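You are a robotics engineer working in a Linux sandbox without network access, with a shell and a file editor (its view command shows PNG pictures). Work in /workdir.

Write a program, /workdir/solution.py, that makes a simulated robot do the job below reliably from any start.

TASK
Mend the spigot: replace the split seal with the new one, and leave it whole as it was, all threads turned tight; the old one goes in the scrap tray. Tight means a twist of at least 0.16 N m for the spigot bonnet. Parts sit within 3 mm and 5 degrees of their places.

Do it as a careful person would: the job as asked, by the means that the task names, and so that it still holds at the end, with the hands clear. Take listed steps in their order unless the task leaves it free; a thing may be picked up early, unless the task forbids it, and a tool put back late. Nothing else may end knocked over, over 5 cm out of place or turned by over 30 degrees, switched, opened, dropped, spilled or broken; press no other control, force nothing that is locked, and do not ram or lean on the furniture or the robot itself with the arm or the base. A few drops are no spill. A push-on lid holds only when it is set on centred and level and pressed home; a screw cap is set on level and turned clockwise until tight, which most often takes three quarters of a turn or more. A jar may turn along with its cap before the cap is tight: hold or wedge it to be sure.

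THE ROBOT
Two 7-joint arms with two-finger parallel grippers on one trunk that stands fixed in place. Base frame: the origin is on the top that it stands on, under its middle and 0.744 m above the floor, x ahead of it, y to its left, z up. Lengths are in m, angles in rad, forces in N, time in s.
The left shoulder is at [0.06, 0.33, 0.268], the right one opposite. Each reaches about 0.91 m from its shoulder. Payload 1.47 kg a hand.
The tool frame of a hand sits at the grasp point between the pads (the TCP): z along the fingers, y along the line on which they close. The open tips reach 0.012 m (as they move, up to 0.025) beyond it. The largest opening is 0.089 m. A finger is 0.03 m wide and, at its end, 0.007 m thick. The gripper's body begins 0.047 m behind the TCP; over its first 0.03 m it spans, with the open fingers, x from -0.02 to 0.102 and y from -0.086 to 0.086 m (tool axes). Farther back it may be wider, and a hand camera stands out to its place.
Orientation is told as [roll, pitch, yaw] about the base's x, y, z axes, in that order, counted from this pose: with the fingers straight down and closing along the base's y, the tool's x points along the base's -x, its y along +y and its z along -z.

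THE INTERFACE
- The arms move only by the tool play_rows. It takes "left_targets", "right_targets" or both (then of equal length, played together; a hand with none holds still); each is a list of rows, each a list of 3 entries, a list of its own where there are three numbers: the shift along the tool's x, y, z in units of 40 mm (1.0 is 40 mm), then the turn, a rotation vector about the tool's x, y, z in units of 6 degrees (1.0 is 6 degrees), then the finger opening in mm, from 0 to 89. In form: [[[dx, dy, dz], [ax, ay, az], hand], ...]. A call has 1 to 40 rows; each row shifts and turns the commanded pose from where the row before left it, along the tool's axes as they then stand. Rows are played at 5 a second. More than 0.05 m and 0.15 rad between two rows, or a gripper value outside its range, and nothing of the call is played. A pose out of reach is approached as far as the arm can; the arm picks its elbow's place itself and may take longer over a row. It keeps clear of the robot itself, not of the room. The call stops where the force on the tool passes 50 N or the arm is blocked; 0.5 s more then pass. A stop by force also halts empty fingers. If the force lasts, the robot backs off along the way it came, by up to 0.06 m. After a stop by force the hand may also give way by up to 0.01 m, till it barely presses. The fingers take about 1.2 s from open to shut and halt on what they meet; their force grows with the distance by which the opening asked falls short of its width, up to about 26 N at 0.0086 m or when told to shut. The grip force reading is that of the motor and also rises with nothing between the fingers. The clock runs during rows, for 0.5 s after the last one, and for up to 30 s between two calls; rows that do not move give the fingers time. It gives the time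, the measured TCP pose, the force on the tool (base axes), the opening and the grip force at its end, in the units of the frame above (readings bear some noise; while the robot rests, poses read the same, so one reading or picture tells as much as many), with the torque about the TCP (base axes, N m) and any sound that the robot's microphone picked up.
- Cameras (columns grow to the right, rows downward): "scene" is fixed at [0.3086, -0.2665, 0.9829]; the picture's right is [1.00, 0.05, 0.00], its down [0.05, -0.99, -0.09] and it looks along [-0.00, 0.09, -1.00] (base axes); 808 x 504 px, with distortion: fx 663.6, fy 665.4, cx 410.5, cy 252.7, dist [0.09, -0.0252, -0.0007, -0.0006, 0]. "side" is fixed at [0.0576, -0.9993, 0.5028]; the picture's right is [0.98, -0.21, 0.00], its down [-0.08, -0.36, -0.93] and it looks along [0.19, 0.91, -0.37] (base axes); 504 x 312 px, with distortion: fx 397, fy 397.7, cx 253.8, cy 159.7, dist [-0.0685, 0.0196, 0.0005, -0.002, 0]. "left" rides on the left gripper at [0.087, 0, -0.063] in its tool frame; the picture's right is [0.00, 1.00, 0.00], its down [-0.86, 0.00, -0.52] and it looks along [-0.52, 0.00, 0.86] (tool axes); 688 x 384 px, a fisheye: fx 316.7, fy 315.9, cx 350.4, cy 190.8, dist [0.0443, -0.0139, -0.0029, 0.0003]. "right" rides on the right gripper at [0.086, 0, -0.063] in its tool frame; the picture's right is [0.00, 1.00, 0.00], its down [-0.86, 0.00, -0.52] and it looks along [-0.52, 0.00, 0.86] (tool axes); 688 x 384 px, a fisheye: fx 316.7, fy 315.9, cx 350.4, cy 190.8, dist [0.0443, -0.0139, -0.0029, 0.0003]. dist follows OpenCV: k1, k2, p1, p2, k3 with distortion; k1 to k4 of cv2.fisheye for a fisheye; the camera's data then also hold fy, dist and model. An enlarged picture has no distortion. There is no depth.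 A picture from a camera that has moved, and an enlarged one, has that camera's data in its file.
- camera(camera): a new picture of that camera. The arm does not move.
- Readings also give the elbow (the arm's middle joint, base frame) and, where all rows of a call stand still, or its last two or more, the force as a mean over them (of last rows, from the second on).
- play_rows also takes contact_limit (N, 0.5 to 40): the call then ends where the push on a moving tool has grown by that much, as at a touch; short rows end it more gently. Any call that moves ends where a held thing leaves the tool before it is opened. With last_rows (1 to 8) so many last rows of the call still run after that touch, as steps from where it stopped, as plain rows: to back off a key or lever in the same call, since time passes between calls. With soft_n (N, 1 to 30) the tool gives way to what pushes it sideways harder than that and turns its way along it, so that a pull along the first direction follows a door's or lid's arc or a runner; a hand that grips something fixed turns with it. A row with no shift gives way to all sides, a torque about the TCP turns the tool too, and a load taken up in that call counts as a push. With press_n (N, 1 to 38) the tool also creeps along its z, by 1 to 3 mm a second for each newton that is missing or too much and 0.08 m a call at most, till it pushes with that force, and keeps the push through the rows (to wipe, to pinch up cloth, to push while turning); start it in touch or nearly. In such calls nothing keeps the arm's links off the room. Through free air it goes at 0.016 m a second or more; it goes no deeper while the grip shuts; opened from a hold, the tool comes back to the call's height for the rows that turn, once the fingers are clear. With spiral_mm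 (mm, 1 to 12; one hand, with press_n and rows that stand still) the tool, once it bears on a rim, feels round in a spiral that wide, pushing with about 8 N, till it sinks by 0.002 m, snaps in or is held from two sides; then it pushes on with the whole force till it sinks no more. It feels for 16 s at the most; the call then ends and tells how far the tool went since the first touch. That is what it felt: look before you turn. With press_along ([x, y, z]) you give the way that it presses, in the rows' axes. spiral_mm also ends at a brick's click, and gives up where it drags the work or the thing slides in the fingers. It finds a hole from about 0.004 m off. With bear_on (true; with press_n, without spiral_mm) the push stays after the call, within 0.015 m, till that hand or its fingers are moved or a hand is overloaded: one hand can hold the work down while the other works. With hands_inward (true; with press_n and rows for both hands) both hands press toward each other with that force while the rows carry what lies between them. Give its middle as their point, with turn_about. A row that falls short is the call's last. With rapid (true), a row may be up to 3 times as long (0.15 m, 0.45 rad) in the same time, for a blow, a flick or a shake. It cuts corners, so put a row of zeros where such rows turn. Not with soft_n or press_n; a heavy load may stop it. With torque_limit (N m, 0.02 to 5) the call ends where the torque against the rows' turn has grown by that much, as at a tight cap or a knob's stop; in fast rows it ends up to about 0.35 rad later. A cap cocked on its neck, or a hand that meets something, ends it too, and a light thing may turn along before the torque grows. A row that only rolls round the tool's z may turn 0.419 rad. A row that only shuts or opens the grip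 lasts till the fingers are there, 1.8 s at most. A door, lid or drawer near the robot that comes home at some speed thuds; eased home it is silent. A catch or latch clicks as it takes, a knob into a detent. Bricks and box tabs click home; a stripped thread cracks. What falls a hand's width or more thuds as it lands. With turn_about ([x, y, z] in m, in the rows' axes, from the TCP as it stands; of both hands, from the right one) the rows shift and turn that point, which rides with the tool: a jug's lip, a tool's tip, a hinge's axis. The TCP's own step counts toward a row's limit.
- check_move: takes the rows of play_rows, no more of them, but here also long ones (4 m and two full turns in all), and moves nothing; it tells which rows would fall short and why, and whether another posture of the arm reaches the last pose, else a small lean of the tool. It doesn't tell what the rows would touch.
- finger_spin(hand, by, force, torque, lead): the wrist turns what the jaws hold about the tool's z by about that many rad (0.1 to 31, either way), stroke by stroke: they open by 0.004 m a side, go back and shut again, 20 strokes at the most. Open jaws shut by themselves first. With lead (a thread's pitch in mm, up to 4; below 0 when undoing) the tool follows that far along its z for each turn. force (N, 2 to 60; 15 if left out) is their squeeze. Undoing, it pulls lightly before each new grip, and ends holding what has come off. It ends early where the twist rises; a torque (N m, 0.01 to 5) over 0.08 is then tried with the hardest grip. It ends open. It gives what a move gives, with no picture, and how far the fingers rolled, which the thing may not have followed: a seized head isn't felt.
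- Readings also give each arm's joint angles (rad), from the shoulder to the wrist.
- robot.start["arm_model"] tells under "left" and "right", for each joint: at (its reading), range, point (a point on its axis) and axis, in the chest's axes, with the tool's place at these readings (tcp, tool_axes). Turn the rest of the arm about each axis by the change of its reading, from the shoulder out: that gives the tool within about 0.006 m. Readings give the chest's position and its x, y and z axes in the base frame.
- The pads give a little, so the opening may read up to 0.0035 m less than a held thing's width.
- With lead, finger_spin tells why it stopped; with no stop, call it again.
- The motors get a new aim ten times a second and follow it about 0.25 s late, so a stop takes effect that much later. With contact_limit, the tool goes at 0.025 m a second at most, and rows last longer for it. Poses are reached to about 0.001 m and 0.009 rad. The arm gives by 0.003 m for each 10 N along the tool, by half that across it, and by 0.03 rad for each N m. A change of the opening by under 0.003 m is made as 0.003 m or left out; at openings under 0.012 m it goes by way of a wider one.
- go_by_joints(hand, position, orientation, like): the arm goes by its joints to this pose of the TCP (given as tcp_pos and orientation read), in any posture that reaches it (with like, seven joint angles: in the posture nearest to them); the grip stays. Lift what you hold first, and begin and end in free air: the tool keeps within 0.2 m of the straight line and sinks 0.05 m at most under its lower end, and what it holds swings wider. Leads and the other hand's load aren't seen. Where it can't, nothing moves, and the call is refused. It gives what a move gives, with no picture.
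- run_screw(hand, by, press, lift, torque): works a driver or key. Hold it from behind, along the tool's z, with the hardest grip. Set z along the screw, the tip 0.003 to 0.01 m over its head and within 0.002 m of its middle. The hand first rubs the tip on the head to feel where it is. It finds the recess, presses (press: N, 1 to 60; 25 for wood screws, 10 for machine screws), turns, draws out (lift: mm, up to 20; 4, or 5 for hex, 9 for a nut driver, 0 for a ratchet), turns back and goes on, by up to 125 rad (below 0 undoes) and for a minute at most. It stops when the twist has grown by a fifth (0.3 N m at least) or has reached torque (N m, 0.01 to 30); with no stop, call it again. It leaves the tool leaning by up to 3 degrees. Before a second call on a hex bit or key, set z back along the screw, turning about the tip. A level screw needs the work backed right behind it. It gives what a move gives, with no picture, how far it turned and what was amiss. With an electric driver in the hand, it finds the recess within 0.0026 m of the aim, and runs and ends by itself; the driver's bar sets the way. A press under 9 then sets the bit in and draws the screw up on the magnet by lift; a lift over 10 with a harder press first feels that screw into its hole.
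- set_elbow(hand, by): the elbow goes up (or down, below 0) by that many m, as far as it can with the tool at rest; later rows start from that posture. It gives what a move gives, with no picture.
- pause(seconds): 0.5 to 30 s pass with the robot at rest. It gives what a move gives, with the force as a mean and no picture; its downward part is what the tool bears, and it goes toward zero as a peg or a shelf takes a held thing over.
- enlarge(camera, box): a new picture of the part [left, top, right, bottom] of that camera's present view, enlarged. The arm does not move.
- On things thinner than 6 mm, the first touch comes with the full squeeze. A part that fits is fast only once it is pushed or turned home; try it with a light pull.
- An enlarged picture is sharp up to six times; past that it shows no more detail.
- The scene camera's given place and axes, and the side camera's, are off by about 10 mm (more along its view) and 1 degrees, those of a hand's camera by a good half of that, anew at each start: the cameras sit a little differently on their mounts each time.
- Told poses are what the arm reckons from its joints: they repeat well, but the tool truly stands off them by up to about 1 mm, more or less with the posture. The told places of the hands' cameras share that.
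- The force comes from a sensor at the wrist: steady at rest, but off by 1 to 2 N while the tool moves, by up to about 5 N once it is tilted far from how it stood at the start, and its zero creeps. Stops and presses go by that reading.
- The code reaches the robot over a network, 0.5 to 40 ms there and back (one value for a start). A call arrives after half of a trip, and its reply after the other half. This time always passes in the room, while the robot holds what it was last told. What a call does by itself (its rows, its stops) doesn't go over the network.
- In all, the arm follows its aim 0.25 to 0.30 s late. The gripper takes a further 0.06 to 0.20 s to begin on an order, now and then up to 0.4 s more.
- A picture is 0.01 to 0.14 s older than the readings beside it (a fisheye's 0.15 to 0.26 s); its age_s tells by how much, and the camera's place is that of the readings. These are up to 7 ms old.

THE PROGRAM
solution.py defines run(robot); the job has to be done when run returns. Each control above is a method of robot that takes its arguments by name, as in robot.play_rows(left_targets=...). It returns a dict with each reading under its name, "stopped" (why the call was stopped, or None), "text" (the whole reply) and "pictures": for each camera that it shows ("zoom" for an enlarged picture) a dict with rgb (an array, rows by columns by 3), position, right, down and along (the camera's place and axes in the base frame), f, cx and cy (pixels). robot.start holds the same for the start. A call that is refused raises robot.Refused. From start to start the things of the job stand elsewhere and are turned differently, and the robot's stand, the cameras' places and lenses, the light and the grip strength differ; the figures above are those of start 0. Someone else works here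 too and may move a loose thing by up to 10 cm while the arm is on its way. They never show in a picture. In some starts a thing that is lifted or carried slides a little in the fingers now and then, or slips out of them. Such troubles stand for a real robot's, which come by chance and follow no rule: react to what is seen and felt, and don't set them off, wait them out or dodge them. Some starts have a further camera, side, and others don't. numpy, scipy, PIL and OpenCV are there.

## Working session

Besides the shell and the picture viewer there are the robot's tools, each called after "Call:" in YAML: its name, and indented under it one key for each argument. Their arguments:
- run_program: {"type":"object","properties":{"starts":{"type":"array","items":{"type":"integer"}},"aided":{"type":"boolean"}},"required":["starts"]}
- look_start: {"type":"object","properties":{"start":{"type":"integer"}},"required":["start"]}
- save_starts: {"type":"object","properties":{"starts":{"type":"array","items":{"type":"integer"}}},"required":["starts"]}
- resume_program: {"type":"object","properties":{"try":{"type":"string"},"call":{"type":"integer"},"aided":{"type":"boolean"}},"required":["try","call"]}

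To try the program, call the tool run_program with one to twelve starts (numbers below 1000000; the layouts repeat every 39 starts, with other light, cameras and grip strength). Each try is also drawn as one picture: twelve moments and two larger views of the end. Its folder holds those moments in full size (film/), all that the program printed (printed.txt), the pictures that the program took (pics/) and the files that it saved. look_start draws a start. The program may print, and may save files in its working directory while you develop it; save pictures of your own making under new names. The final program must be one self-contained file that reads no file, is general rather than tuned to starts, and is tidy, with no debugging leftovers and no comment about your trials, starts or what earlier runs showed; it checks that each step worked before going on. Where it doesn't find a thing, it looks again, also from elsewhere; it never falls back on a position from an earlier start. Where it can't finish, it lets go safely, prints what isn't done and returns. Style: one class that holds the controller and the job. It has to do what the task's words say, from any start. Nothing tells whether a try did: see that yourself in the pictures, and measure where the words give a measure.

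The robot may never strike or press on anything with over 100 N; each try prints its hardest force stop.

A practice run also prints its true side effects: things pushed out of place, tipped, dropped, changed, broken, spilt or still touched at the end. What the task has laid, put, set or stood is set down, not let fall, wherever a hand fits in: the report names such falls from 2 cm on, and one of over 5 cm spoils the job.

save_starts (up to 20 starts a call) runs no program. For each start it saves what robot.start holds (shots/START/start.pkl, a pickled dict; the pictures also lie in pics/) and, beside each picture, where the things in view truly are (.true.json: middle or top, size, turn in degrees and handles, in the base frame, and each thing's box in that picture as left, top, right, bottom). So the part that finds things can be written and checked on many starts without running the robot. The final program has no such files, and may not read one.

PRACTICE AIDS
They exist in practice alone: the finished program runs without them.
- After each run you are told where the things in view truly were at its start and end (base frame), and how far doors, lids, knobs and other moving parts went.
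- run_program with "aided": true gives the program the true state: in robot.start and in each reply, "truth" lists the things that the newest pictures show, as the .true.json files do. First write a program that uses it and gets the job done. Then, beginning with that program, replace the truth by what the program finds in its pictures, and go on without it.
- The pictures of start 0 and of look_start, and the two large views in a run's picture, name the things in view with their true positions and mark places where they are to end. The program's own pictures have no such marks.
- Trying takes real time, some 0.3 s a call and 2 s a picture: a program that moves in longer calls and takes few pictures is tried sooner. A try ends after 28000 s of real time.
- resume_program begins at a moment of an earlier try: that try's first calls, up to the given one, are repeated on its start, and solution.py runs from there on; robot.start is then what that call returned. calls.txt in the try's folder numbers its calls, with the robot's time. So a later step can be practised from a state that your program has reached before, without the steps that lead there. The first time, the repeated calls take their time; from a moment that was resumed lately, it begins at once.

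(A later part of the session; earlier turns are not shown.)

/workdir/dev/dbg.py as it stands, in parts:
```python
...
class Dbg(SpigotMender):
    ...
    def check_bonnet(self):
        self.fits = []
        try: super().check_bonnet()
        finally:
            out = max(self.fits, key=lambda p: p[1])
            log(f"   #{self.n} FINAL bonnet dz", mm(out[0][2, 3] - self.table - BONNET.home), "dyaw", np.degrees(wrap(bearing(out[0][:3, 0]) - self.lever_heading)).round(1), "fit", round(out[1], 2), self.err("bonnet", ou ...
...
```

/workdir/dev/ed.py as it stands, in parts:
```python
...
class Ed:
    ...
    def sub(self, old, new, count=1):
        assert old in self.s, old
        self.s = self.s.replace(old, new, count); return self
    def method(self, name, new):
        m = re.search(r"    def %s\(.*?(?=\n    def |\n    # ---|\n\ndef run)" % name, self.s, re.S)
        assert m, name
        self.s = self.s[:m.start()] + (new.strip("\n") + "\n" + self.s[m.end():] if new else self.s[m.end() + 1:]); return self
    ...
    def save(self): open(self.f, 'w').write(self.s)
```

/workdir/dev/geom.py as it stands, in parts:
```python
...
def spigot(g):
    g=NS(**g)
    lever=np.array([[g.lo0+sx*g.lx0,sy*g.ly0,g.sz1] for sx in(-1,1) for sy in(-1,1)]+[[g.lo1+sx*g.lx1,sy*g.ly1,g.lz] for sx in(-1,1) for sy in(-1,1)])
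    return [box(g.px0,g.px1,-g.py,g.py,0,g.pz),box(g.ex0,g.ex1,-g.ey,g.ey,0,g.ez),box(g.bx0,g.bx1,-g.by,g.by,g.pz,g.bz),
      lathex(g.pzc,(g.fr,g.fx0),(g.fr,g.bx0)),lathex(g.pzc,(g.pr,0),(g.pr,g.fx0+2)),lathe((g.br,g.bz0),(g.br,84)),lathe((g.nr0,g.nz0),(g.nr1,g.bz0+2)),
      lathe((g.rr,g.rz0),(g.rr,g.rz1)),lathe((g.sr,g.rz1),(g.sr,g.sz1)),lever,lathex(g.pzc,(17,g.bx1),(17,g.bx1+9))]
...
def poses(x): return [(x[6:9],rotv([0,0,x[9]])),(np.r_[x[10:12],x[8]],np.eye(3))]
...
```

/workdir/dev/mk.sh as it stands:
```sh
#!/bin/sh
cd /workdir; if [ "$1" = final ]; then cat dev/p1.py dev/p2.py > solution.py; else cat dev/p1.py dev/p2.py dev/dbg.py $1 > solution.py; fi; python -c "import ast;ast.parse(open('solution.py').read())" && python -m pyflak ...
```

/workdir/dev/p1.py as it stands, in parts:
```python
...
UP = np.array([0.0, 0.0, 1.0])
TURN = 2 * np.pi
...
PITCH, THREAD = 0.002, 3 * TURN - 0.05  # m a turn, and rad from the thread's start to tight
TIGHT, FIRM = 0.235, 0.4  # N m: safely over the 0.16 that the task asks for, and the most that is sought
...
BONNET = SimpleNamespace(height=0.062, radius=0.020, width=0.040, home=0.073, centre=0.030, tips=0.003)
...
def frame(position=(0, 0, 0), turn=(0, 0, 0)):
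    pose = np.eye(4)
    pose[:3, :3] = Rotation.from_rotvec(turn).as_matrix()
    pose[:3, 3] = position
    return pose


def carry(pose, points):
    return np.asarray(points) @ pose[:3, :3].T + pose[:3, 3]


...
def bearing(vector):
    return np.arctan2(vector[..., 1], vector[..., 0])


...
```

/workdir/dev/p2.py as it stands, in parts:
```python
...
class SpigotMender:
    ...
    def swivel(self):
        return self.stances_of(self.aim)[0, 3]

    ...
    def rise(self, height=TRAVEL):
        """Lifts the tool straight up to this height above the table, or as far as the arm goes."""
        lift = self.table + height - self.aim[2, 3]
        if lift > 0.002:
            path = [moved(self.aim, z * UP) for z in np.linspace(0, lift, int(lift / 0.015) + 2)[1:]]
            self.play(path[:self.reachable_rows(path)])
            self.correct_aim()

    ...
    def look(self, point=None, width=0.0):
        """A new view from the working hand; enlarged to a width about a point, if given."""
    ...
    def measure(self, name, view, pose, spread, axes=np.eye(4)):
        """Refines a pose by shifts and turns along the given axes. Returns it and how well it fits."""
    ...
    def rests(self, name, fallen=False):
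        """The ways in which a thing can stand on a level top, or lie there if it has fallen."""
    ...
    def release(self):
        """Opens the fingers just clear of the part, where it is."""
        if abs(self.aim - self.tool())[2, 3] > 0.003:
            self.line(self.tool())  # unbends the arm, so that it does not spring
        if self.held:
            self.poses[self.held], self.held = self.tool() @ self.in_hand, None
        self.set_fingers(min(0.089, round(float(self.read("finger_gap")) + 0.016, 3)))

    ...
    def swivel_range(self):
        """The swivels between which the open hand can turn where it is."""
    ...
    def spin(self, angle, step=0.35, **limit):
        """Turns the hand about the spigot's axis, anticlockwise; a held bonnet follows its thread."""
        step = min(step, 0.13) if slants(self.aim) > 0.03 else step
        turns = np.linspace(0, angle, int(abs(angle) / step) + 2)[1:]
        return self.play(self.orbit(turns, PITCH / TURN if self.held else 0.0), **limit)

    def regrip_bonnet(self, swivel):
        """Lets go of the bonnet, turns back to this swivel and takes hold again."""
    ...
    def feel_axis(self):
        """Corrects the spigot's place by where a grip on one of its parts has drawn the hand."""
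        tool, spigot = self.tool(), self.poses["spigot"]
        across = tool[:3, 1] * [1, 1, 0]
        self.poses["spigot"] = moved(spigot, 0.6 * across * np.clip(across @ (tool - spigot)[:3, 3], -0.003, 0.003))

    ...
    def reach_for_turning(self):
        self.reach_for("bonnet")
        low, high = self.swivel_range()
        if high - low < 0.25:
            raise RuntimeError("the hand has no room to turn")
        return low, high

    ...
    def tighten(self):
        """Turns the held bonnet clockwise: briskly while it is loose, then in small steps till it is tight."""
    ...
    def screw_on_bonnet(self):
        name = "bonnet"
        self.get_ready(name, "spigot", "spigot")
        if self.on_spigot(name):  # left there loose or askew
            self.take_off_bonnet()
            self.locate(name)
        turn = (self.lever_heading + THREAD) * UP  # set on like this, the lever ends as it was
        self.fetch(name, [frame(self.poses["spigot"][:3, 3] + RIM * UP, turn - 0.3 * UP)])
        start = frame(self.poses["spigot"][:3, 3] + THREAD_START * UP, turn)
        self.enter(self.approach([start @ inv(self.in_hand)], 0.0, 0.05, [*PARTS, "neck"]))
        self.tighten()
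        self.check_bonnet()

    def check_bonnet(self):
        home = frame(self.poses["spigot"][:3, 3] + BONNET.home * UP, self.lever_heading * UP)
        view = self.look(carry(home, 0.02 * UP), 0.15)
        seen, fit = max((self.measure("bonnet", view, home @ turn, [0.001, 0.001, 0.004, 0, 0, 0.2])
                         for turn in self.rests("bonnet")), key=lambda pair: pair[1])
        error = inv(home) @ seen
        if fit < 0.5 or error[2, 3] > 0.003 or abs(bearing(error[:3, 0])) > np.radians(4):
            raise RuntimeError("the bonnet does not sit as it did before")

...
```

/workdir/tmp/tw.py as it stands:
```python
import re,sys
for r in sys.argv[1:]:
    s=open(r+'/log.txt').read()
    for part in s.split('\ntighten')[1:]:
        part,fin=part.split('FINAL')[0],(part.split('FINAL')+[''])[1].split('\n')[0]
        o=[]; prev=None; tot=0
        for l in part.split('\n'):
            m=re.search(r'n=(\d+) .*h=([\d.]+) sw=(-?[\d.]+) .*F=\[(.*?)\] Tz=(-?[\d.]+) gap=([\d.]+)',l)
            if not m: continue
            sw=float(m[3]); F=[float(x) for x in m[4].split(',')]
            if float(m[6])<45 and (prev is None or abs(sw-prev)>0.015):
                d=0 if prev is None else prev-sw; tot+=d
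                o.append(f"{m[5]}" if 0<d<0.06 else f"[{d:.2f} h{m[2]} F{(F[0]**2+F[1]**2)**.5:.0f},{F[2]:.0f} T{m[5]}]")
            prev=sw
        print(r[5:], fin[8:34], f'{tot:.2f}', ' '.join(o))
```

```bash
cd /workdir && grep -B16 -m1 "^tighten" runs/045_start71/log.txt | cut -c1-200; grep -B14 -A8 -m1 "^tighten" runs/045_start233/log.txt | cut -c1-200;  grep -B14 -A8 -m1 "^tighten" runs/039_start42/log.txt | cut -c1-200; grep -ho "Tz=[0-9.]*" runs/*/log.txt | cut -d= -f2 | sort -n | tail -12 | xargs; grep -il "crack" runs/*/log.txt runs/*/printed.txt | head
```

```text
   #237 t=375.4 n=7  xy=[720.3 675.7] h=158.0 sw=0.39 ln=0.26 F=[-0.1, 0.3, 0.1] Tz=-0.01 gap=38.5 gf=27.9 
enter
   #238 hold bonnet slide 0.0 TRUE-shift [ 1.2  0.8 -0.3] tilt 0
   #239 t=378.1 n=10 {'contact_limit': 6} xy=[720.4 676.2] h=122.2 sw=0.39 ln=0.26 F=[-0.1, -0.1, 0.1] Tz=0.0 gap=38.5 gf=27.7 
   #240 t=381.7 n=23 {'contact_limit': 5} xy=[720.1 676.5] h=111.9 sw=0.39 ln=0.26 F=[-0.3, 0.0, -0.1] Tz=0.0 gap=38.5 gf=28.4 STOP16 
   #241 t=383.1 n=4  xy=[719.4 675.3] h=108.5 sw=0.39 ln=0.26 F=[-3.1, -2.0, 0.9] Tz=-0.01 gap=38.5 gf=27.7 
   #242 t=384.4 n=4  xy=[719.4 675.3] h=108.5 sw=0.39 ln=0.26 F=[-4.7, -3.1, 3.8] Tz=-0.03 gap=38.5 gf=27.7 
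   #243 t=385.6 n=3  xy=[719.3 675.3] h=108.4 sw=0.39 ln=0.26 F=[1.0, 0.4, 4.2] Tz=-0.05 gap=38.5 gf=28.1 
   #244 t=386.7 n=3  xy=[719.3 675.2] h=108.4 sw=0.39 ln=0.26 F=[-4.1, -2.1, 7.7] Tz=-0.03 gap=38.5 gf=27.8 
   #245 t=387.9 n=3  xy=[719.2 675.2] h=108.4 sw=0.39 ln=0.27 F=[-1.7, -1.0, 7.8] Tz=-0.03 gap=38.5 gf=27.5 
   #246 t=389.0 n=3  xy=[719.2 675.2] h=108.4 sw=0.39 ln=0.27 F=[0.1, -0.3, 7.9] Tz=-0.03 gap=38.5 gf=27.7 
   #247 t=390.2 n=3  xy=[719.2 675.1] h=108.3 sw=0.39 ln=0.27 F=[-1.2, -0.9, 9.1] Tz=-0.05 gap=38.5 gf=27.3 
   #248 t=391.3 n=3  xy=[719.2 675.2] h=108.4 sw=0.39 ln=0.27 F=[0.7, 0.3, -1.2] Tz=-0.01 gap=38.5 gf=27.7 
   #249 t=392.5 n=3  xy=[719.2 675.1] h=108.4 sw=0.39 ln=0.27 F=[-0.7, -0.3, 2.0] Tz=0.0 gap=38.5 gf=27.8 
   #250 t=393.6 n=3  xy=[719.2 675.1] h=108.4 sw=0.39 ln=0.27 F=[-1.3, -0.6, 3.4] Tz=0.0 gap=38.5 gf=27.9 
   -> enter foot 78.7
tighten
   #352 t=576.0 n=12  xy=[-111.7 -236.2] h=174.8 sw=-1.65 ln=0.13 F=[0.3, -0.9, -0.3] Tz=0.03 gap=38.5 gf=27.0 
   #354 t=588.4 n=40 {'contact_limit': 9} xy=[-212.1 -217.7] h=175.0 sw=2.35 ln=0.13 F=[0.3, -0.6, -0.3] Tz=0.01 gap=38.5 gf=27.1 
   #355 t=602.4 n=14 {'contact_limit': 9} xy=[  86.7 -198.3] h=157.8 sw=2.59 ln=0.13 F=[-0.3, -0.4, 0.2] Tz=0.02 gap=38.5 gf=27.2 
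enter
   #356 hold bonnet slide 0.0 TRUE-shift [ 1.6 -0.7  0.9] tilt 0
   #357 t=605.1 n=10 {'contact_limit': 6} xy=[  87.  -198.6] h=121.4 sw=2.59 ln=0.13 F=[-0.1, -0.3, -0.2] Tz=0.02 gap=38.5 gf=27.6 
   #358 t=608.9 n=23 {'contact_limit': 5} xy=[  87.2 -199.2] h=107.8 sw=2.59 ln=0.13 F=[-0.3, -0.1, 0.4] Tz=0.02 gap=38.5 gf=27.3 STOP17 
   #359 t=610.2 n=4  xy=[  87.2 -199.3] h=107.8 sw=2.59 ln=0.13 F=[-0.2, 3.1, 7.0] Tz=0.02 gap=38.5 gf=27.4 
   #360 t=611.3 n=3  xy=[  87.3 -199.2] h=107.8 sw=2.59 ln=0.13 F=[-0.4, 1.8, 7.9] Tz=0.02 gap=38.5 gf=27.9 
   #361 t=612.5 n=3  xy=[  87.3 -199.2] h=107.8 sw=2.59 ln=0.13 F=[-0.3, 2.9, 9.9] Tz=-0.01 gap=38.5 gf=27.7 
   #362 t=613.6 n=3  xy=[  87.3 -199.2] h=107.8 sw=2.59 ln=0.13 F=[0.2, -0.4, 0.8] Tz=-0.01 gap=38.5 gf=27.5 
   #363 t=614.7 n=3  xy=[  87.3 -199.2] h=107.8 sw=2.59 ln=0.13 F=[-0.2, 0.4, 3.2] Tz=-0.01 gap=38.5 gf=27.4 
   #364 t=615.8 n=3  xy=[  87.3 -199.2] h=107.8 sw=2.59 ln=0.13 F=[0.1, 1.8, 5.5] Tz=0.01 gap=38.5 gf=27.9 
   -> enter foot 78.9
tighten
swivel_range
   #365 check left hand would fall short: row 10.. (row 10: the arm would meet the robot's body; short by 0.0 m and 0.087 rad; another posture of the arm reaches the last pose)
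   -> swivel_range [2.1374 2.5874]
   #367 t=617.6 n=6  xy=[  88. -200.] h=107.4 sw=2.14 ln=0.13 F=[0.2, 1.4, 5.2] Tz=0.05 gap=38.5 gf=27.3 
   #368 t=619.5 n=3  xy=[  88. -200.] h=107.4 sw=2.14 ln=0.13 F=[-0.5, -0.4, 0.2] Tz=0.02 gap=54.0 gf=0.1 
   #370 t=621.4 n=7  xy=[  88.4 -199.9] h=175.9 sw=2.13 ln=0.13 F=[0.1, -0.3, 0.4] Tz=0.02 gap=54.0 gf=0.0 
   #371 t=622.6 n=3  xy=[  88.4 -199.9] h=175.8 sw=2.13 ln=0.13 F=[0.2, -0.2, 0.2] Tz=0.02 gap=57.2 gf=0.0 
   #373 t=624.3 n=6  xy=[  92.7 -197. ] h=183.5 sw=2.01 ln=0.40 F=[-0.1, -0.1, 0.2] Tz=0.02 gap=57.2 gf=0.1 
   #173 t=247.5 n=3  xy=[  93.5 -126.6] h=28.1 sw=-1.38 ln=0.00 F=[0.3, -0.3, 0.4] Tz=0.0 gap=38.5 gf=28.0 
   #175 t=250.6 n=12  xy=[  92.9 -126.6] h=175.8 sw=-1.37 ln=0.00 F=[0.1, -0.1, -0.4] Tz=0.0 gap=38.5 gf=27.8 
   #177 t=252.6 n=7  xy=[ 219.1 -194.5] h=157.5 sw=-1.70 ln=0.00 F=[0.0, -0.3, -0.2] Tz=0.0 gap=38.5 gf=27.8 
enter
   #178 hold bonnet slide -0.0 TRUE-shift [ 0.8 -0.5 -0.5] tilt 0
   #179 t=255.4 n=10 {'contact_limit': 6} xy=[ 218.9 -194.5] h=121.8 sw=-1.70 ln=0.00 F=[0.1, -0.3, -0.2] Tz=0.0 gap=38.5 gf=28.2 
   #180 t=259.7 n=22 {'contact_limit': 5} xy=[ 219.4 -195. ] h=106.4 sw=-1.70 ln=0.00 F=[0.5, -0.1, 0.5] Tz=0.0 gap=38.5 gf=28.0 STOP19 
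   #181 t=261.1 n=4  xy=[ 219.4 -195.1] h=106.4 sw=-1.70 ln=0.00 F=[-0.5, 3.0, 6.1] Tz=0.0 gap=38.5 gf=27.9 
   #182 t=262.3 n=3  xy=[ 219.4 -195. ] h=106.4 sw=-1.70 ln=0.00 F=[0.3, 2.1, 6.7] Tz=-0.01 gap=38.5 gf=28.3 
   #183 t=263.5 n=3  xy=[ 219.4 -195. ] h=106.4 sw=-1.70 ln=0.00 F=[-0.8, 2.3, 8.1] Tz=-0.03 gap=38.5 gf=27.9 
   #184 t=264.7 n=3  xy=[ 219.5 -195. ] h=106.4 sw=-1.70 ln=0.00 F=[0.4, 0.2, 0.3] Tz=-0.03 gap=38.5 gf=27.9 
   #185 t=265.9 n=3  xy=[ 219.5 -195. ] h=106.4 sw=-1.70 ln=0.00 F=[0.0, 1.2, 2.6] Tz=-0.02 gap=38.5 gf=27.7 
   #186 t=267.1 n=3  xy=[ 219.5 -195. ] h=106.4 sw=-1.70 ln=0.00 F=[-0.4, 2.4, 4.3] Tz=-0.02 gap=38.9 gf=27.8 
   -> enter foot 78.3
tighten
swivel_range
   -> swivel_range [-2.3019  2.3481]
   #189 t=268.6 n=4  xy=[ 219.5 -195.2] h=106.2 sw=-2.30 ln=0.00 F=[-0.4, 1.5, 4.6] Tz=0.03 gap=38.9 gf=28.0 
   #190 t=270.6 n=3  xy=[ 219.6 -195.2] h=106.2 sw=-2.30 ln=0.00 F=[0.5, 0.0, 0.2] Tz=0.01 gap=55.1 gf=0.0 
   #191 t=274.4 n=16  xy=[ 219.5 -195.2] h=103.7 sw=2.35 ln=0.00 F=[0.2, -0.3, 0.1] Tz=0.0 gap=55.1 gf=0.0 
   #192 t=275.7 n=3  xy=[ 219.5 -195. ] h=105.6 sw=2.35 ln=0.00 F=[0.2, -0.1, 0.1] Tz=0.0 gap=55.1 gf=0.0 
   #193 t=277.7 n=3  xy=[ 219.6 -194.6] h=105.5 sw=2.35 ln=0.01 F=[-0.8, 0.4, 0.5] Tz=0.02 gap=39.2 gf=27.6 
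   #194 t=281.5 n=16 {'torque_limit': 0.2} xy=[ 219.  -194.9] h=103.9 sw=-2.30 ln=0.00 F=[-1.9, -2.3, -0.2] Tz=0.04 gap=39.2 gf=27.5 
0.5 0.51 0.52 0.54 0.55 0.56 0.57 0.57 0.57 0.59 0.59 0.66
```

```bash
cd /workdir && grep -E "Tz=0\.(3[5-9]|[4-9])" runs/*/log.txt | grep -E "gap=(3[7-9]|40)" | cut -c1-190 | head -30; grep -c . runs/001*/printed.txt; ls runs | head -30 | xargs
```

```text
runs/021_start16/log.txt:   #451 t=647.8 n=3  xy=[ 169.6 -241.3] h=99.5 sw=1.70 ln=0.00 F=[0.1, 0.3, 0.7] Tz=0.57 gap=39.9 gf=26.5 
runs/023_start0/log.txt:   #213 t=319.2 n=3  xy=[ 260.1 -195.4] h=99.9 sw=-1.54 ln=0.00 F=[0.3, 0.1, 0.4] Tz=0.52 gap=38.4 gf=24.0 
runs/023_start1/log.txt:   #217 t=313.5 n=3  xy=[ 456.4 -572.6] h=99.9 sw=1.27 ln=0.00 F=[0.6, 2.6, 0.4] Tz=0.46 gap=38.5 gf=24.9 
runs/023_start2/log.txt:   #215 t=322.9 n=3  xy=[ 244.7 -174.2] h=100.8 sw=-1.68 ln=0.00 F=[0.3, 0.1, -0.1] Tz=0.57 gap=38.7 gf=28.7 
runs/023_start4/log.txt:   #323 t=483.1 n=3  xy=[ 223.  -246.9] h=98.8 sw=-2.10 ln=0.00 F=[0.0, 0.0, -0.1] Tz=0.55 gap=38.8 gf=26.9 
runs/024_start10/log.txt:   #322 t=468.0 n=3  xy=[ 199.2 -212.2] h=98.6 sw=1.48 ln=0.00 F=[0.0, -0.3, 0.6] Tz=0.46 gap=40.0 gf=28.4 
runs/024_start11/log.txt:   #210 t=314.8 n=3  xy=[ 243.6 -141.4] h=98.6 sw=-2.02 ln=0.01 F=[-0.1, 0.3, 0.2] Tz=0.5 gap=38.9 gf=23.5 
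runs/024_start5/log.txt:   #287 t=426.4 n=3  xy=[ 205.4 -262.7] h=98.6 sw=0.33 ln=0.00 F=[-0.5, -0.2, -0.1] Tz=0.59 gap=39.6 gf=25.7 
runs/024_start6/log.txt:   #310 t=465.6 n=3  xy=[ 201.6 -242.1] h=99.6 sw=-0.43 ln=0.00 F=[-0.4, -0.4, 0.6] Tz=0.54 gap=38.5 gf=24.7 
runs/024_start7/log.txt:   #209 t=303.8 n=3  xy=[ 245.2 -176.3] h=98.4 sw=-1.56 ln=0.01 F=[-0.7, -0.1, -0.3] Tz=0.45 gap=38.8 gf=26.0 
runs/024_start9/log.txt:   #268 t=405.4 n=3  xy=[ 192.7 -144.1] h=99.1 sw=1.69 ln=0.00 F=[-0.3, 0.1, 0.1] Tz=0.41 gap=38.8 gf=25.5 
runs/025_start12/log.txt:   #226 t=339.9 n=3  xy=[ 235.6 -240.8] h=103.6 sw=1.00 ln=0.01 F=[-0.4, 0.0, -0.1] Tz=0.41 gap=40.0 gf=28.0 
runs/025_start12/log.txt:   #337 t=538.5 n=3  xy=[ 236.4 -240.9] h=101.1 sw=-2.17 ln=0.00 F=[-0.4, -0.2, -0.2] Tz=0.59 gap=38.9 gf=27.5 
runs/025_start13/log.txt:   #233 t=343.1 n=3  xy=[ 264.4 -124. ] h=96.9 sw=1.64 ln=0.01 F=[-1.2, -0.1, 0.1] Tz=0.57 gap=39.9 gf=27.9 
runs/025_start13/log.txt:   #342 t=534.5 n=3  xy=[ 263.5 -124.3] h=97.6 sw=1.12 ln=0.00 F=[-0.9, -0.2, -0.4] Tz=0.39 gap=39.9 gf=28.1 
runs/025_start13/log.txt:   #451 t=728.1 n=3  xy=[ 263.3 -124.2] h=99.2 sw=-1.53 ln=0.00 F=[-0.7, 0.4, -0.6] Tz=0.66 gap=39.6 gf=27.6 
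runs/025_start14/log.txt:   #216 t=325.1 n=3  xy=[ 257.1 -168.3] h=98.4 sw=-1.50 ln=0.00 F=[-0.5, -0.1, 0.6] Tz=0.56 gap=38.7 gf=28.0 
runs/025_start15/log.txt:   #217 t=332.8 n=3  xy=[ 180.1 -176.5] h=99.2 sw=-1.59 ln=0.01 F=[-0.7, -0.5, 0.2] Tz=0.36 gap=38.9 gf=25.7 
runs/025_start15/log.txt:   #218 t=334.0 n=3  xy=[ 180.6 -176.4] h=99.2 sw=-1.62 ln=0.01 F=[0.5, -0.3, 0.4] Tz=0.51 gap=38.9 gf=26.0 
runs/025_start18/log.txt:   #213 t=317.5 n=3  xy=[ 190.9 -165.3] h=98.6 sw=-1.34 ln=0.01 F=[-0.6, 0.2, 0.3] Tz=0.36 gap=39.9 gf=28.2 
runs/025_start18/log.txt:   #214 t=318.6 n=3  xy=[ 191.1 -165.3] h=98.6 sw=-1.37 ln=0.01 F=[-0.3, -0.1, 0.3] Tz=0.48 gap=39.9 gf=27.8 
runs/025_start6/log.txt:   #282 t=421.0 n=3  xy=[ 201.2 -242.5] h=101.1 sw=1.93 ln=0.01 F=[0.1, 0.6, 0.5] Tz=0.45 gap=40.0 gf=26.6 
runs/032_start0/log.txt:   #351 t=544.7 n=21 {'contact_limit': 3} xy=[179.3 -99.4] h=34.5 sw=-1.06 ln=1.34 F=[0.7, 4.5, 3.7] Tz=0.36 gap=38.8 gf=26.2 STOP8 
003_start0 004_start33 005_start33 006_start33 007_start33 008_start8 009_start8 010_start33 011_start33 012_start3 013_start11 013_start22 013_start32 014_start32 015_start32 016_start22 017_start0 017_start3 017_start33 017_start8 018_start0 018_start3 018_start33 018_start8 019_start0 020_start17 020_start3 020_start33 020_start8 021_start16grep: runs/001*/printed.txt: No such file or directory
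```

```bash
cd /workdir && cat dev/ed.py && cat > tmp/e.py <<'E'
import sys; sys.path.insert(0,'dev')
from ed import Ed
e=Ed('dev/p2.py')
e.method('tighten','''    def tighten(self, left):
        """Turns the bonnet clockwise by about this angle: briskly while it is loose, then in small steps."""
        low, high = self.reach_for_turning()
        zero, snug, twists = self.twist(), left < 0.4, []
        while left > -2 * TURN and len(twists) < 40:
            if not self.held or self.swivel() < low + 0.03:
                self.regrip_bonnet(min(high, low + 1.0) if snug else high)
            before = self.swivel()
            if snug:
                self.spin(-0.03)
            else:
                angle, step = (left - 1.0, 0.35) if left > 1.05 else (1.8, 0.05)
                snug = self.spin(-min(angle, before - low), step, torque_limit=0.2)
                self.feel_axis()
            left -= before - self.swivel()
            twist = self.twist() - zero
            snug = snug or twist > 0.1
            twists += [twist] if snug else []
            if twist > FIRM or twist > TIGHT and (left < 0.015 or np.sum(np.array(twists) > TIGHT) > 10):
                self.release()
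                self.spin((low + high) / 2 - self.swivel())
                return self.rise(0.2)
        raise RuntimeError("the bonnet does not get tight")
''')
e.sub('''        self.tighten()
        self.check_bonnet()
''','''        first = min(0.8, self.swivel() - self.swivel_range()[0])
        self.spin(-first)
        self.release()
        self.rise()
        left = THREAD - first
        for _ in range(3):
            self.tighten(left)
            left = self.lever_error()
            if not np.radians(3) < left < np.radians(15):
                break
        if abs(left) > np.radians(4):
            raise RuntimeError("the lever does not point as it did before")
''')
e.method('check_bonnet','''    def lever_error(self):
        """Looks whether the bonnet is down on the spigot. Returns by what angle it stands short of how it was."""
        home = frame(self.poses["spigot"][:3, 3] + BONNET.home * UP, self.lever_heading * UP)
        view = self.look(carry(home, 0.02 * UP), 0.15)
        seen, fit = max((self.measure("bonnet", view, home @ turn, [0.001, 0.001, 0.004, 0, 0, 0.2])
                         for turn in self.rests("bonnet")), key=lambda pair: pair[1])
        error = inv(home) @ seen
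        if fit < 0.5 or error[2, 3] > 0.003:
            raise RuntimeError("the bonnet is not down on the spigot")
        return bearing(error[:3, 0])
''')
e.save()
e=Ed('dev/dbg.py')
e.sub("def check_bonnet(self):","def lever_error(self):")
e.sub("try: super().check_bonnet()","try: return super().lever_error()")
e.save()
E
python tmp/e.py && dev/mk.sh && grep -n "check_bonnet" dev/*.py; grep -E "^[a-z!]|-> swivel|FINAL" runs/045_start233/log.txt | cut -c1-110 | tr '\n' ';' | cut -c1-3500
```

```text
import re
class Ed:
    def __init__(self, f): self.f = f; self.s = open(f).read()
    def sub(self, old, new, count=1):
        assert old in self.s, old
        self.s = self.s.replace(old, new, count); return self
    def method(self, name, new):
        m = re.search(r"    def %s\(.*?(?=\n    def |\n    # ---|\n\ndef run)" % name, self.s, re.S)
        assert m, name
        self.s = self.s[:m.start()] + (new.strip("\n") + "\n" + self.s[m.end():] if new else self.s[m.end() + 1:]); return self
    def function(self, name, new):
        m = re.search(r"^def %s\(.*?(?=\n\n\n|\n\Z)" % name, self.s, re.S | re.M)
        assert m, name
        self.s = self.s[:m.start()] + new.strip("\n") + self.s[m.end():]; return self
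    def save(self): open(self.f, 'w').write(self.s)
1541 solution.py
survey;choose_arm new seal tray spigot spigot spigot;locate new seal;choose_arm new seal tray spigot spigot spigot;take_off_bonnet;locate bonnet;unscrew;swivel_range;   -> swivel_range [1.8466 2.4466];put_on_table;set_down;scrap_split_seal;press_stem 0;locate tray;locate split seal;choose_arm split seal tray;pull_seal split seal;press_stem 0;put_in_tray;locate tray;set_down;locate tray;shows_in_tray;seat_new_seal;locate new seal;choose_arm new seal spigot spigot;pick_up new seal;enter;press_stem 20;screw_on_bonnet;locate bonnet;choose_arm bonnet spigot spigot;pick_up bonnet;enter;tighten;swivel_range;   -> swivel_range [2.1374 2.5874];swivel_range;   -> swivel_range [1.8572 2.4572];   #538 FINAL bonnet dz -0.3 dyaw 8.8 fit 0.89 ERR [ 0.5 -0.2  1. ] yaw 90 truetilt 0;!! screw_on_bonnet the bonnet does not sit as it did before;screw_on_bonnet;locate bonnet;choose_arm bonnet spigot spigot;take_off_bonnet;locate bonnet;unscrew;swivel_range;   -> swivel_range [1.8387 2.4387];put_on_table;set_down;locate bonnet;pick_up bonnet;enter;tighten;swivel_range;   -> swivel_range [2.1465 2.5965];swivel_range;   -> swivel_range [1.8739 2.4739];   #951 FINAL bonnet dz -0.3 dyaw 8.2 fit 0.89 ERR [ 0.7 -0.2  0.9] yaw 91 truetilt 0;!! screw_on_bonnet the bonnet does not sit as it did before;screw_on_bonnet;locate bonnet;choose_arm bonnet spigot spigot;take_off_bonnet;locate bonnet;unscrew;swivel_range;   -> swivel_range [1.939 2.539];put_on_table;set_down;locate bonnet;pick_up bonnet;enter;tighten;swivel_range;   -> swivel_range [2.0071 2.6071];swivel_range;   -> swivel_range [-1.2786 -1.1286];!! tighten the hand has no room to turn;!! screw_on_bonnet the hand has no room to turn;screw_on_bonnet;locate bonnet;choose_arm bonnet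 spigot spigot;take_off_bonnet;locate bonnet;unscrew;swivel_range;   -> swivel_range [-1.2786 -1.1286];!! unscrew the hand has no room to turn;!! take_off_bonnet the hand has no room to turn;!! screw_on_bonnet the hand has no room to turn;screw_on_bonnet;locate bonnet;choose_arm bonnet spigot spigot;take_off_bonnet;locate bonnet;unscrew;swivel_range;   -> swivel_range [1.863 2.463];put_on_table;!! put_on_table out of reach;!! take_off_bonnet out of reach;!! screw_on_bonnet out of reach;put_on_table;set_down;screw_on_bonnet;locate bonnet;choose_arm bonnet spigot spigot;pick_up bonnet;enter;tighten;swivel_range;   -> swivel_range [2.1462 2.5962];swivel_range;   -> swivel_range [2.0087 2.4587];   #1492 FINAL bonnet dz -0.0 dyaw 11.7 fit 0.87 ERR [ 0.4 -0.4  1.2] yaw 90 truetilt 0;!! screw_on_bonnet the bonnet does not sit as it did before;
```

Call:
run_program:
  starts: [71,233,55,212,150,30]
  aided: true

```text
start 71: the program ran to its end; ended at 573 s after 355 calls; force stops 0; side effects: none; picture: runs/046_start71/film.png
truly, at the start (base frame, m): new seal middle [0.606, 0.803, 0.013], turned 105.0 degrees; spigot bonnet middle [0.724, 0.68, 0.095], turned 128.0 degrees; scrap tray top [0.77, 0.524, -0.004], turned -55.0 degrees; leaflet middle [0.293, 0.046, 0.124], turned -52.0 degrees; leaflet middle [0.69, 0.016, 0.124], turned 128.0 degrees
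truly, at the end (base frame, m): new seal middle [0.724, 0.68, 0.071], turned 106.0 degrees; spigot bonnet middle [0.724, 0.68, 0.095], turned 129.0 degrees; split seal middle [0.77, 0.526, 0.017], turned 78.0 degrees; scrap tray top [0.77, 0.525, -0.004], turned -55.0 degrees; leaflet middle [0.534, 0.478, 0.124], turned 128.0 degrees; scrap tray middle [0.77, 0.525, 0.003], turned 125.0 degrees; portion ring middle [0.77, 0.347, -0.001], turned 128.0 degrees; pump head middle [0.91, 0.381, 0.007], turned -142.0 degrees; collar nut middle [0.844, 0.303, 0.003], turned 128.0 degrees; pump plunger middle [0.768, 0.237, 0.044], turned 128.0 degrees
The spigot is mended.

start 233: the program ran to its end; ended at 913 s after 561 calls; force stops 0; side effects: none; picture: runs/046_start233/film.png
truly, at the start (base frame, m): new seal middle [0.252, -0.216, 0.019], turned 49.0 degrees; spigot bonnet middle [0.085, -0.201, 0.101], turned -101.0 degrees; scrap tray top [0.217, -0.044, 0.002], turned 82.0 degrees; leaflet middle [0.417, -0.241, 0.13], turned -90.0 degrees; pump plunger middle [0.391, 0.123, 0.05], turned -101.0 degrees; portion ring middle [0.306, 0.052, 0.005], turned -101.0 degrees; scrap tray middle [0.217, -0.044, 0.009], turned -98.0 degrees; collar nut middle [0.292, 0.136, 0.009], turned -101.0 degrees; pump head middle [0.19, 0.136, 0.013], turned -11.0 degrees
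truly, at the end (base frame, m): new seal middle [0.086, -0.201, 0.077], turned 37.0 degrees; spigot bonnet middle [0.085, -0.201, 0.101], turned -99.0 degrees; split seal middle [0.218, -0.043, 0.023], turned -80.0 degrees; scrap tray top [0.217, -0.044, 0.002], turned 82.0 degrees; scrap tray middle [0.217, -0.044, 0.009], turned -98.0 degrees; portion ring middle [0.306, 0.052, 0.005], turned -101.0 degrees; pump head middle [0.19, 0.136, 0.013], turned -11.0 degrees; collar nut middle [0.292, 0.136, 0.009], turned -101.0 degrees; leaflet middle [0.417, -0.241, 0.13], turned -90.0 degrees; pump plunger middle [0.391, 0.123, 0.05], turned -101.0 degrees; syrup server middle [0.326, 0.262, 0.048], turned -101.0 degrees; valve ball middle [0.199, 0.266, 0.01], turned -101.0 degrees; ball rest middle [0.203, 0.285, 0.002], turned -101.0 degrees
The spigot is mended.

start 55: the program ran to its end; ended at 579 s after 346 calls; force stops 0; side effects: none; picture: runs/046_start55/film.png
truly, at the start (base frame, m): new seal middle [0.098, -0.217, 0.02], turned -151.0 degrees; spigot bonnet middle [0.169, -0.242, 0.102], turned -102.0 degrees; scrap tray top [0.243, -0.088, 0.003], turned 76.0 degrees; leaflet middle [0.401, -0.258, 0.131], turned -100.0 degrees; pump plunger middle [0.48, 0.077, 0.051], turned -102.0 degrees; portion ring middle [0.394, 0.008, 0.006], turned -102.0 degrees; collar nut middle [0.381, 0.092, 0.01], turned -102.0 degrees; pump head middle [0.279, 0.093, 0.014], turned -12.0 degrees; syrup server middle [0.417, 0.218, 0.049], turned -102.0 degrees; scrap tray middle [0.243, -0.088, 0.01], turned -104.0 degrees
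truly, at the end (base frame, m): new seal middle [0.169, -0.242, 0.078], turned -136.0 degrees; spigot bonnet middle [0.169, -0.242, 0.102], turned -101.0 degrees; split seal middle [0.242, -0.088, 0.024], turned -136.0 degrees; scrap tray top [0.243, -0.088, 0.003], turned 76.0 degrees; scrap tray middle [0.243, -0.088, 0.01], turned -104.0 degrees; leaflet middle [0.401, -0.258, 0.131], turned -100.0 degrees; portion ring middle [0.394, 0.008, 0.006], turned -102.0 degrees; pump head middle [0.279, 0.093, 0.014], turned -12.0 degrees; collar nut middle [0.381, 0.092, 0.01], turned -102.0 degrees; pump plunger middle [0.48, 0.077, 0.051], turned -102.0 degrees; valve ball middle [0.29, 0.223, 0.012], turned -102.0 degrees; syrup server middle [0.417, 0.218, 0.049], turned -102.0 degrees; ball rest middle [0.294, 0.243, 0.003], turned -102.0 degrees
The spigot is mended.

start 212: the program ran to its end; ended at 466 s after 269 calls; force stops 0; side effects: none; picture: runs/046_start212/film.png
truly, at the start (base frame, m): new seal middle [0.61, 0.804, 0.019], turned -143.0 degrees; spigot bonnet middle [0.513, 0.854, 0.101], turned 146.0 degrees; scrap tray top [0.449, 0.992, 0.001], turned -48.0 degrees; leaflet middle [0.297, 0.119, 0.13], turned -34.0 degrees; leaflet middle [0.375, 0.599, 0.13], turned 147.0 degrees; leaflet middle [0.684, 0.211, 0.13], turned 146.0 degrees
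truly, at the end (base frame, m): new seal middle [0.513, 0.854, 0.077], turned -136.0 degrees; spigot bonnet middle [0.513, 0.854, 0.101], turned 146.0 degrees; split seal middle [0.45, 0.996, 0.023], turned 148.0 degrees; scrap tray top [0.449, 0.992, 0.001], turned -48.0 degrees; scrap tray middle [0.449, 0.992, 0.008], turned 132.0 degrees; leaflet middle [0.323, 0.123, 0.13], turned -40.0 degrees; leaflet middle [0.684, 0.211, 0.13], turned 146.0 degrees; leaflet middle [0.375, 0.599, 0.13], turned 147.0 degrees
The spigot is mended.

start 150: the program ran to its end; ended at 744 s after 606 calls; force stops 0; side effects: spigot cup on the floor; picture: runs/046_start150/film.png
truly, at the start (base frame, m): new seal middle [0.143, -0.549, 0.021], turned 42.0 degrees; spigot bonnet middle [0.197, -0.406, 0.102], turned -93.0 degrees; scrap tray top [0.231, -0.223, 0.003], turned 59.0 degrees; pump head middle [0.256, -0.058, 0.014], turned -3.0 degrees; pump plunger middle [0.457, -0.045, 0.051], turned -93.0 degrees; collar nut middle [0.357, -0.044, 0.011], turned -93.0 degrees; syrup server middle [0.374, 0.085, 0.049], turned -93.0 degrees; portion ring middle [0.383, -0.126, 0.006], turned -93.0 degrees; valve ball middle [0.248, 0.072, 0.012], turned -93.0 degrees; valve ball middle [0.25, 0.112, 0.012], turned -93.0 degrees; ball rest middle [0.249, 0.092, 0.003], turned -93.0 degrees; scrap tray middle [0.231, -0.223, 0.01], turned -121.0 degrees
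truly, at the end (base frame, m): new seal middle [0.359, -1.616, -0.73], turned 13.0 degrees; spigot bonnet middle [0.286, -0.541, 0.03], turned -47.0 degrees; split seal middle [0.232, -0.223, 0.025], turned -33.0 degrees; scrap tray top [0.231, -0.223, 0.003], turned 59.0 degrees; pump cylinder middle [0.461, 0.211, 0.05], turned -93.0 degrees; pump spring middle [0.455, 0.286, 0.021], turned -93.0 degrees; server lid middle [0.323, 0.253, 0.014], turned -93.0 degrees; letter tile middle [0.337, 0.454, 0.006], turned -88.0 degrees; letter tile middle [0.264, 0.458, 0.006], turned -91.0 degrees; syrup server middle [0.374, 0.085, 0.049], turned -93.0 degrees
Trouble: the new seal slipped out of the fingers
Trouble: the new seal is nowhere to be seen
Trouble: the new seal is nowhere to be seen
Trouble: the new seal is nowhere to be seen
Trouble: the new seal is nowhere to be seen
Trouble: the new seal is nowhere to be seen
Not done: seat the new seal; screw the bonnet on tight; see that the split seal is still in the tray

start 30: the program ran to its end; ended at 366 s after 253 calls; force stops 0; side effects: none; picture: runs/046_start30/film.png
truly, at the start (base frame, m): new seal middle [0.197, -0.461, 0.02], turned 109.0 degrees; spigot bonnet middle [0.29, -0.38, 0.102], turned -77.0 degrees; scrap tray top [0.337, -0.219, 0.003], turned 80.0 degrees; pump plunger middle [0.436, 0.041, 0.051], turned -77.0 degrees; portion ring middle [0.388, -0.058, 0.006], turned -77.0 degrees; collar nut middle [0.34, 0.013, 0.01], turned -77.0 degrees; pump head middle [0.247, -0.03, 0.014], turned 13.0 degrees; scrap tray middle [0.337, -0.219, 0.01], turned -100.0 degrees; leaflet middle [0.583, -0.264, 0.131], turned -76.0 degrees; syrup server middle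 [0.32, 0.141, 0.049], turned -77.0 degrees; valve ball middle [0.203, 0.093, 0.012], turned -77.0 degrees; ball rest middle [0.198, 0.113, 0.003], turned -77.0 degrees; valve ball middle [0.194, 0.132, 0.012], turned -77.0 degrees; leaflet middle [0.601, 0.208, 0.131], turned -77.0 degrees
truly, at the end (base frame, m): new seal middle [0.29, -0.38, 0.078], turned 132.0 degrees; spigot bonnet middle [0.29, -0.38, 0.102], turned -75.0 degrees; split seal middle [0.336, -0.219, 0.024], turned -48.0 degrees; scrap tray top [0.337, -0.219, 0.003], turned 80.0 degrees; scrap tray middle [0.337, -0.219, 0.01], turned -100.0 degrees; leaflet middle [0.583, -0.264, 0.131], turned -76.0 degrees; portion ring middle [0.388, -0.058, 0.006], turned -77.0 degrees; pump cylinder middle [0.368, 0.286, 0.05], turned -77.0 degrees; pump head middle [0.247, -0.03, 0.014], turned 13.0 degrees; collar nut middle [0.34, 0.013, 0.01], turned -77.0 degrees; pump spring middle [0.341, 0.357, 0.021], turned -77.0 degrees; pump plunger middle [0.436, 0.041, 0.051], turned -77.0 degrees; leaflet middle [0.601, 0.208, 0.131], turned -77.0 degrees; syrup server middle [0.32, 0.141, 0.049], turned -77.0 degrees; server lid middle [0.223, 0.288, 0.014], turned -77.0 degrees; valve ball middle [0.203, 0.093, 0.012], turned -77.0 degrees
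The spigot is mended.
```

```bash
cd /workdir && dev/sum.sh runs/046*; grep -B22 -A12 -m1 "slipped" runs/046_start150/log.txt | cut -c1-230; python tmp/tw.py runs/046_start* | sed -E 's/^(.{50}).*(.{130})$/\1 ... \2/'
```

```text
046_start150 | S[ 0.5 -0.3 1.4] right True | sw-0.2:1.3/L0.39 | p-0.1 | p-0.0 | !! pick_up the new seal slipped out of the fingers | !! locate the new seal is nowhere to be seen | !! locate the new seal is nowhere to be seen | !! locate the new seal is nowhere to be seen | !! locate the new seal is nowhere to be seen | !! locate the new seal is nowhere to be seen | min n0.0 t0.81 checks 193
046_start212 | LEANT#3 | LEANT#8 | LEANT#12 | S[-0.1 0.4 -0.3] left False | sw-1.8:1.9/L0.13 | p0.5 | p0.1 | e78.1/L0.14 | p0.1 | e78.4 | sw-2.4:2.5 | sw-1.9:1.9/L0.13 | LEANT#214 | LEANT#215 | LEANT#216 | LEANT#217 | LEANT#219 | LEANT#225 | LEANT#227 | LEANT#231 | LEANT#234 | LEANT#235 | LEANT#236 | LEANT#237 | dz 0.2 dyaw 3.1 fit 0.95 | sw-1.9:1.8/L0.13 | dz 0.2 dyaw 0.8 fit 0.95 | min n0.78 t0.94 b0.95 checks 5
046_start233 | S[ 0.6 -0.7 0.9] left False | sw1.8:2.4/L0.39 | p0.1/L0.17 | p0.0/L0.17 | e77.9/L0.13 | p-0.5/L0.18 | e78.3/L0.13 | sw-2.4:-2.1/L0.13 | sw1.9:2.5/L0.39 | dz -0.5 dyaw 11.1 fit 0.9 | sw1.9:2.5/L0.39 | dz -0.5 dyaw 1.6 fit 0.91 | min n0.44 t0.56 b0.91 checks 11
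046_start30 | S[-0.4 0.5 0.8] right True | sw-2.1:2.1 | p-0.1 | p0.1 | hold 0.0 [0.1 0. 2.5] tilt 0 | e60.3 | p-0.5 | hold 2.0 [ 0.3 -0. 1.9] tilt 0 | e78.4 | sw-2.0:2.0 | sw-2.0:2.0 | dz -0.3 dyaw 1.3 fit 0.9 | min n0.89 t0.78 b0.9 checks 0
046_start55 | S[-0.3 0.3 0.7] left False | sw1.0:2.5/L0.26 | p0.2/L0.17 | p0.0/L0.17 | e77.4/L0.27 | p-0.7/L0.19 | e78.3 | sw1.2:2.5 | sw1.0:2.5/L0.26 | dz 0.0 dyaw 4.9 fit 0.9 | sw1.1:2.4/L0.26 | dz -0.2 dyaw 0.7 fit 0.87 | min n0.89 t0.61 b0.89 checks 4
046_start71 | S[-1. 0.4 -0.9] left False | sw-0.7:0.8/L0.26 | p1.2/L0.35 | p-0.1/L0.35 | hold 2.3 [0.9 0.8 0.3] tilt 1 | e76.2/L0.27 | p-2.5/L0.38 | e78.5/L0.27 | sw-0.8:0.8/L0.27 | sw-0.8:0.7/L0.26 | dz 1.9 dyaw 6.8 fit 0.99 | sw-0.7:0.8/L0.26 | dz 2.3 dyaw 0.5 fit 1.0 | min n0.79 t0.72 b0.87 checks 8
   #161 t=287.0 n=3  xy=[ 231.8 -223.1] h=57.5 sw=0.70 ln=0.00 F=[0.0, 0.2, 0.1] Tz=0.0 gap=28.4 gf=0.1 
   #163 t=289.6 n=10  xy=[ 231.1 -223.4] h=174.8 sw=0.70 ln=0.00 F=[0.0, 0.3, 0.5] Tz=0.0 gap=28.4 gf=0.0 
locate tray
   #165 t=290.9 n=3  xy=[ 229.3 -225. ] h=200.6 sw=0.70 ln=0.00 F=[-0.2, 0.3, 0.0] Tz=0.0 gap=28.4 gf=0.0 
   #166 sight tray r=0.3 [0.97] [ 231.3 -223.1   -0.7] tilt 0 ERR [ 0.3 -0.1  0.3] yaw -180 truetilt 0 0.0s
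   #167 sight tray r=0.075 [0.98] [ 231.3 -222.2   -0.7] tilt 0 ERR [0.3 0.8 0.3] yaw -180 truetilt 0 0.0s
shows_in_tray
   -> shows_in_tray 1.0
seat_new_seal
locate new seal
   #170 t=296.4 n=22  xy=[ 141.3 -548.7] h=200.0 sw=0.70 ln=0.00 F=[-0.4, 0.2, 0.1] Tz=0.0 gap=28.4 gf=0.0 
   #171 sight new seal r=0.3 [0.8, 0.8, 0.33, 0.26] [ 142.9 -549.2   -0.7] tilt 0 ERR [-0.1 -0.2 -0.2] yaw -42 truetilt 0 1.1s
   #172 sight new seal r=0.04 [0.96] [ 143.5 -548.9   -0.7] tilt 0 ERR [ 0.5  0.1 -0.2] yaw -42 truetilt 0 0.0s
choose_arm new seal spigot spigot
   -> choose_arm 0.0
pick_up new seal
   #173 t=298.9 n=3  xy=[ 141.4 -548.7] h=200.0 sw=0.70 ln=0.00 F=[-0.5, 0.3, 0.2] Tz=0.01 gap=32.4 gf=0.1 
   #175 t=300.9 n=6  xy=[ 143.4 -549.4] h=93.0 sw=0.81 ln=0.00 F=[-0.1, 0.4, 0.2] Tz=0.01 gap=32.4 gf=0.0 
   #176 sight new seal r=0.04 [0.94] [ 143.4 -548.9   -0.7] tilt 0 ERR [ 0.4  0.1 -0.2] yaw -42 truetilt 0 0.0s
   #177 t=303.5 n=10 {'contact_limit': 6} xy=[ 143.4 -549.3] h=53.8 sw=0.81 ln=0.00 F=[-0.5, 0.3, 0.1] Tz=0.01 gap=32.4 gf=0.0 
   #178 t=305.3 n=3  xy=[ 143.4 -549.3] h=53.8 sw=0.81 ln=0.00 F=[-0.5, 0.2, 0.3] Tz=0.01 gap=11.6 gf=28.0 
   #180 t=307.4 n=11  xy=[ 143.5 -548.5] h=162.3 sw=0.81 ln=0.00 F=[0.0, 0.6, 0.6] Tz=0.0 gap=0.0 gf=20.5 stopped in row 9 (right hand): the held thing left the tool; the commanded pose is now the measured one
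!! pick_up the new seal slipped out of the fingers
!! seat_new_seal the new seal slipped out of the fingers
   #181 t=309.0 n=3  xy=[ 143.5 -548.7] h=162.5 sw=0.81 ln=0.00 F=[-0.2, 0.3, 0.3] Tz=0.0 gap=15.9 gf=0.0 heard: thud, thud, thud, thud
   #183 t=310.2 n=3  xy=[ 143.3 -548.3] h=175.3 sw=0.81 ln=0.00 F=[-0.7, 0.1, 0.0] Tz=0.0 gap=15.9 gf=0.0 
seat_new_seal
locate new seal
   #185 t=311.4 n=3  xy=[ 143.4 -548.2] h=200.0 sw=0.71 ln=0.00 F=[-0.1, 0.5, -0.3] Tz=-0.01 gap=15.9 gf=0.0 
   #186 sight new seal r=0.3 [0.39, 0.36, 0.34, 0.31] [ 167.4 -377.    12.8] tilt 86 ERR [-170.2 1239.5  744.3] yaw -12 truetilt 86 1.2s
   #187 sight new seal r=0.04 [0.3, 0.26, 0.23, 0.23] [ 167.9 -376.9   12.8] tilt 86 ERR [-170.  1235.3  744.3] yaw -23 truetilt 86 0.5s
   #189 t=318.3 n=22  xy=[ 143.4 -548.2] h=299.8 sw=-1.75 ln=0.00 F=[0.0, 0.5, 0.0] Tz=0.01 gap=15.9 gf=0.0 
   #190 sight new seal r=0.3 [0.55, 0.51, 0.43, 0.42] [ -20.1 -335.3    8.8] tilt 86 ERR [-393.4 1296.7  740.3] yaw 119 truetilt 86 1.1s
   #191 sight new seal r=0.04 [0.36, 0.27, 0.22, 0.2] [   2.3 -354.1    8.8] tilt 86 ERR [-374.5 1273.8  740.3] yaw 133 truetilt 86 0.5s
   #192 sight new seal r=0.04 [0.34, 0.23, 0.22, 0.21] [   2.3 -353.9    8.8] tilt 86 ERR [-374.5 1274.   740.3] yaw 133 truetilt 86 0.5s
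046_start212 dz 0.2 dyaw 3.1 fit 0.95 E 18.64 [3.7 ... h105.8 F11,1 T0.08] [3.77 h104.2 F4,0 T0.07] [3.76 h104.1 F9,0 T0.05] [2.60 h101.6 F6,0 T0.07] [0.91 h101.3 F1,0 T-0.14] 0.29 0.27
046_start212 dz 0.2 dyaw 0.8 fit 0.95 E 0.05 0.31 0.29
046_start233 dz -0.5 dyaw 11.1 fit 0.9  18.56 [0.6 ...  [0.62 h103.1 F1,1 T0.03] [0.36 h103.1 F1,1 T0.03] [0.24 h102.9 F1,1 T0.06] [0.61 h103.6 F2,1 T0.1] [0.15 h103.7 F1,1 T-0.09] 0.27
046_start233 dz -0.5 dyaw 1.6 fit 0.91  0.17 0.27 0.32 0.28 0.32 0.35 0.33
046_start30 dz -0.3 dyaw 1.3 fit 0.9 E 18.04 [4.06 ...  h101.8 F3,1 T-0.01] [4.06 h100.4 F6,2 T0.04] [0.80 h99.9 F1,0 T-0.03] [0.80 h99.6 F1,0 T-0.15] 0.21 0.22 0.21 0.21 0.22 0.26 0.27
046_start55 dz 0.0 dyaw 4.9 fit 0.9 ER 18.05 [1.51 ... .50 h103.0 F1,2 T-0.04] [1.51 h102.7 F3,0 T0.03] [0.49 h102.9 F2,0 T-0.05] [0.82 h102.5 F1,0 T-0.18] 0.14 0.18 0.18 0.15 0.22 0.24
046_start55 dz -0.2 dyaw 0.7 fit 0.87  0.08 0.28 0.3 0.26
046_start71 dz 1.9 dyaw 6.8 fit 0.99 E 18.01 [1.52 ... 3 h101.5 F3,2 T-0.01] [1.51 h101.3 F3,2 T-0.03] [1.52 h101.7 F1,2 T-0.01] [0.25 h102.3 F1,0 T-0.04] [1.01 h101.8 F2,1 T-0.09] 0.23
046_start71 dz 2.3 dyaw 0.5 fit 1.0 ER 0.11 0.23 0.26 0.23 0.25
```

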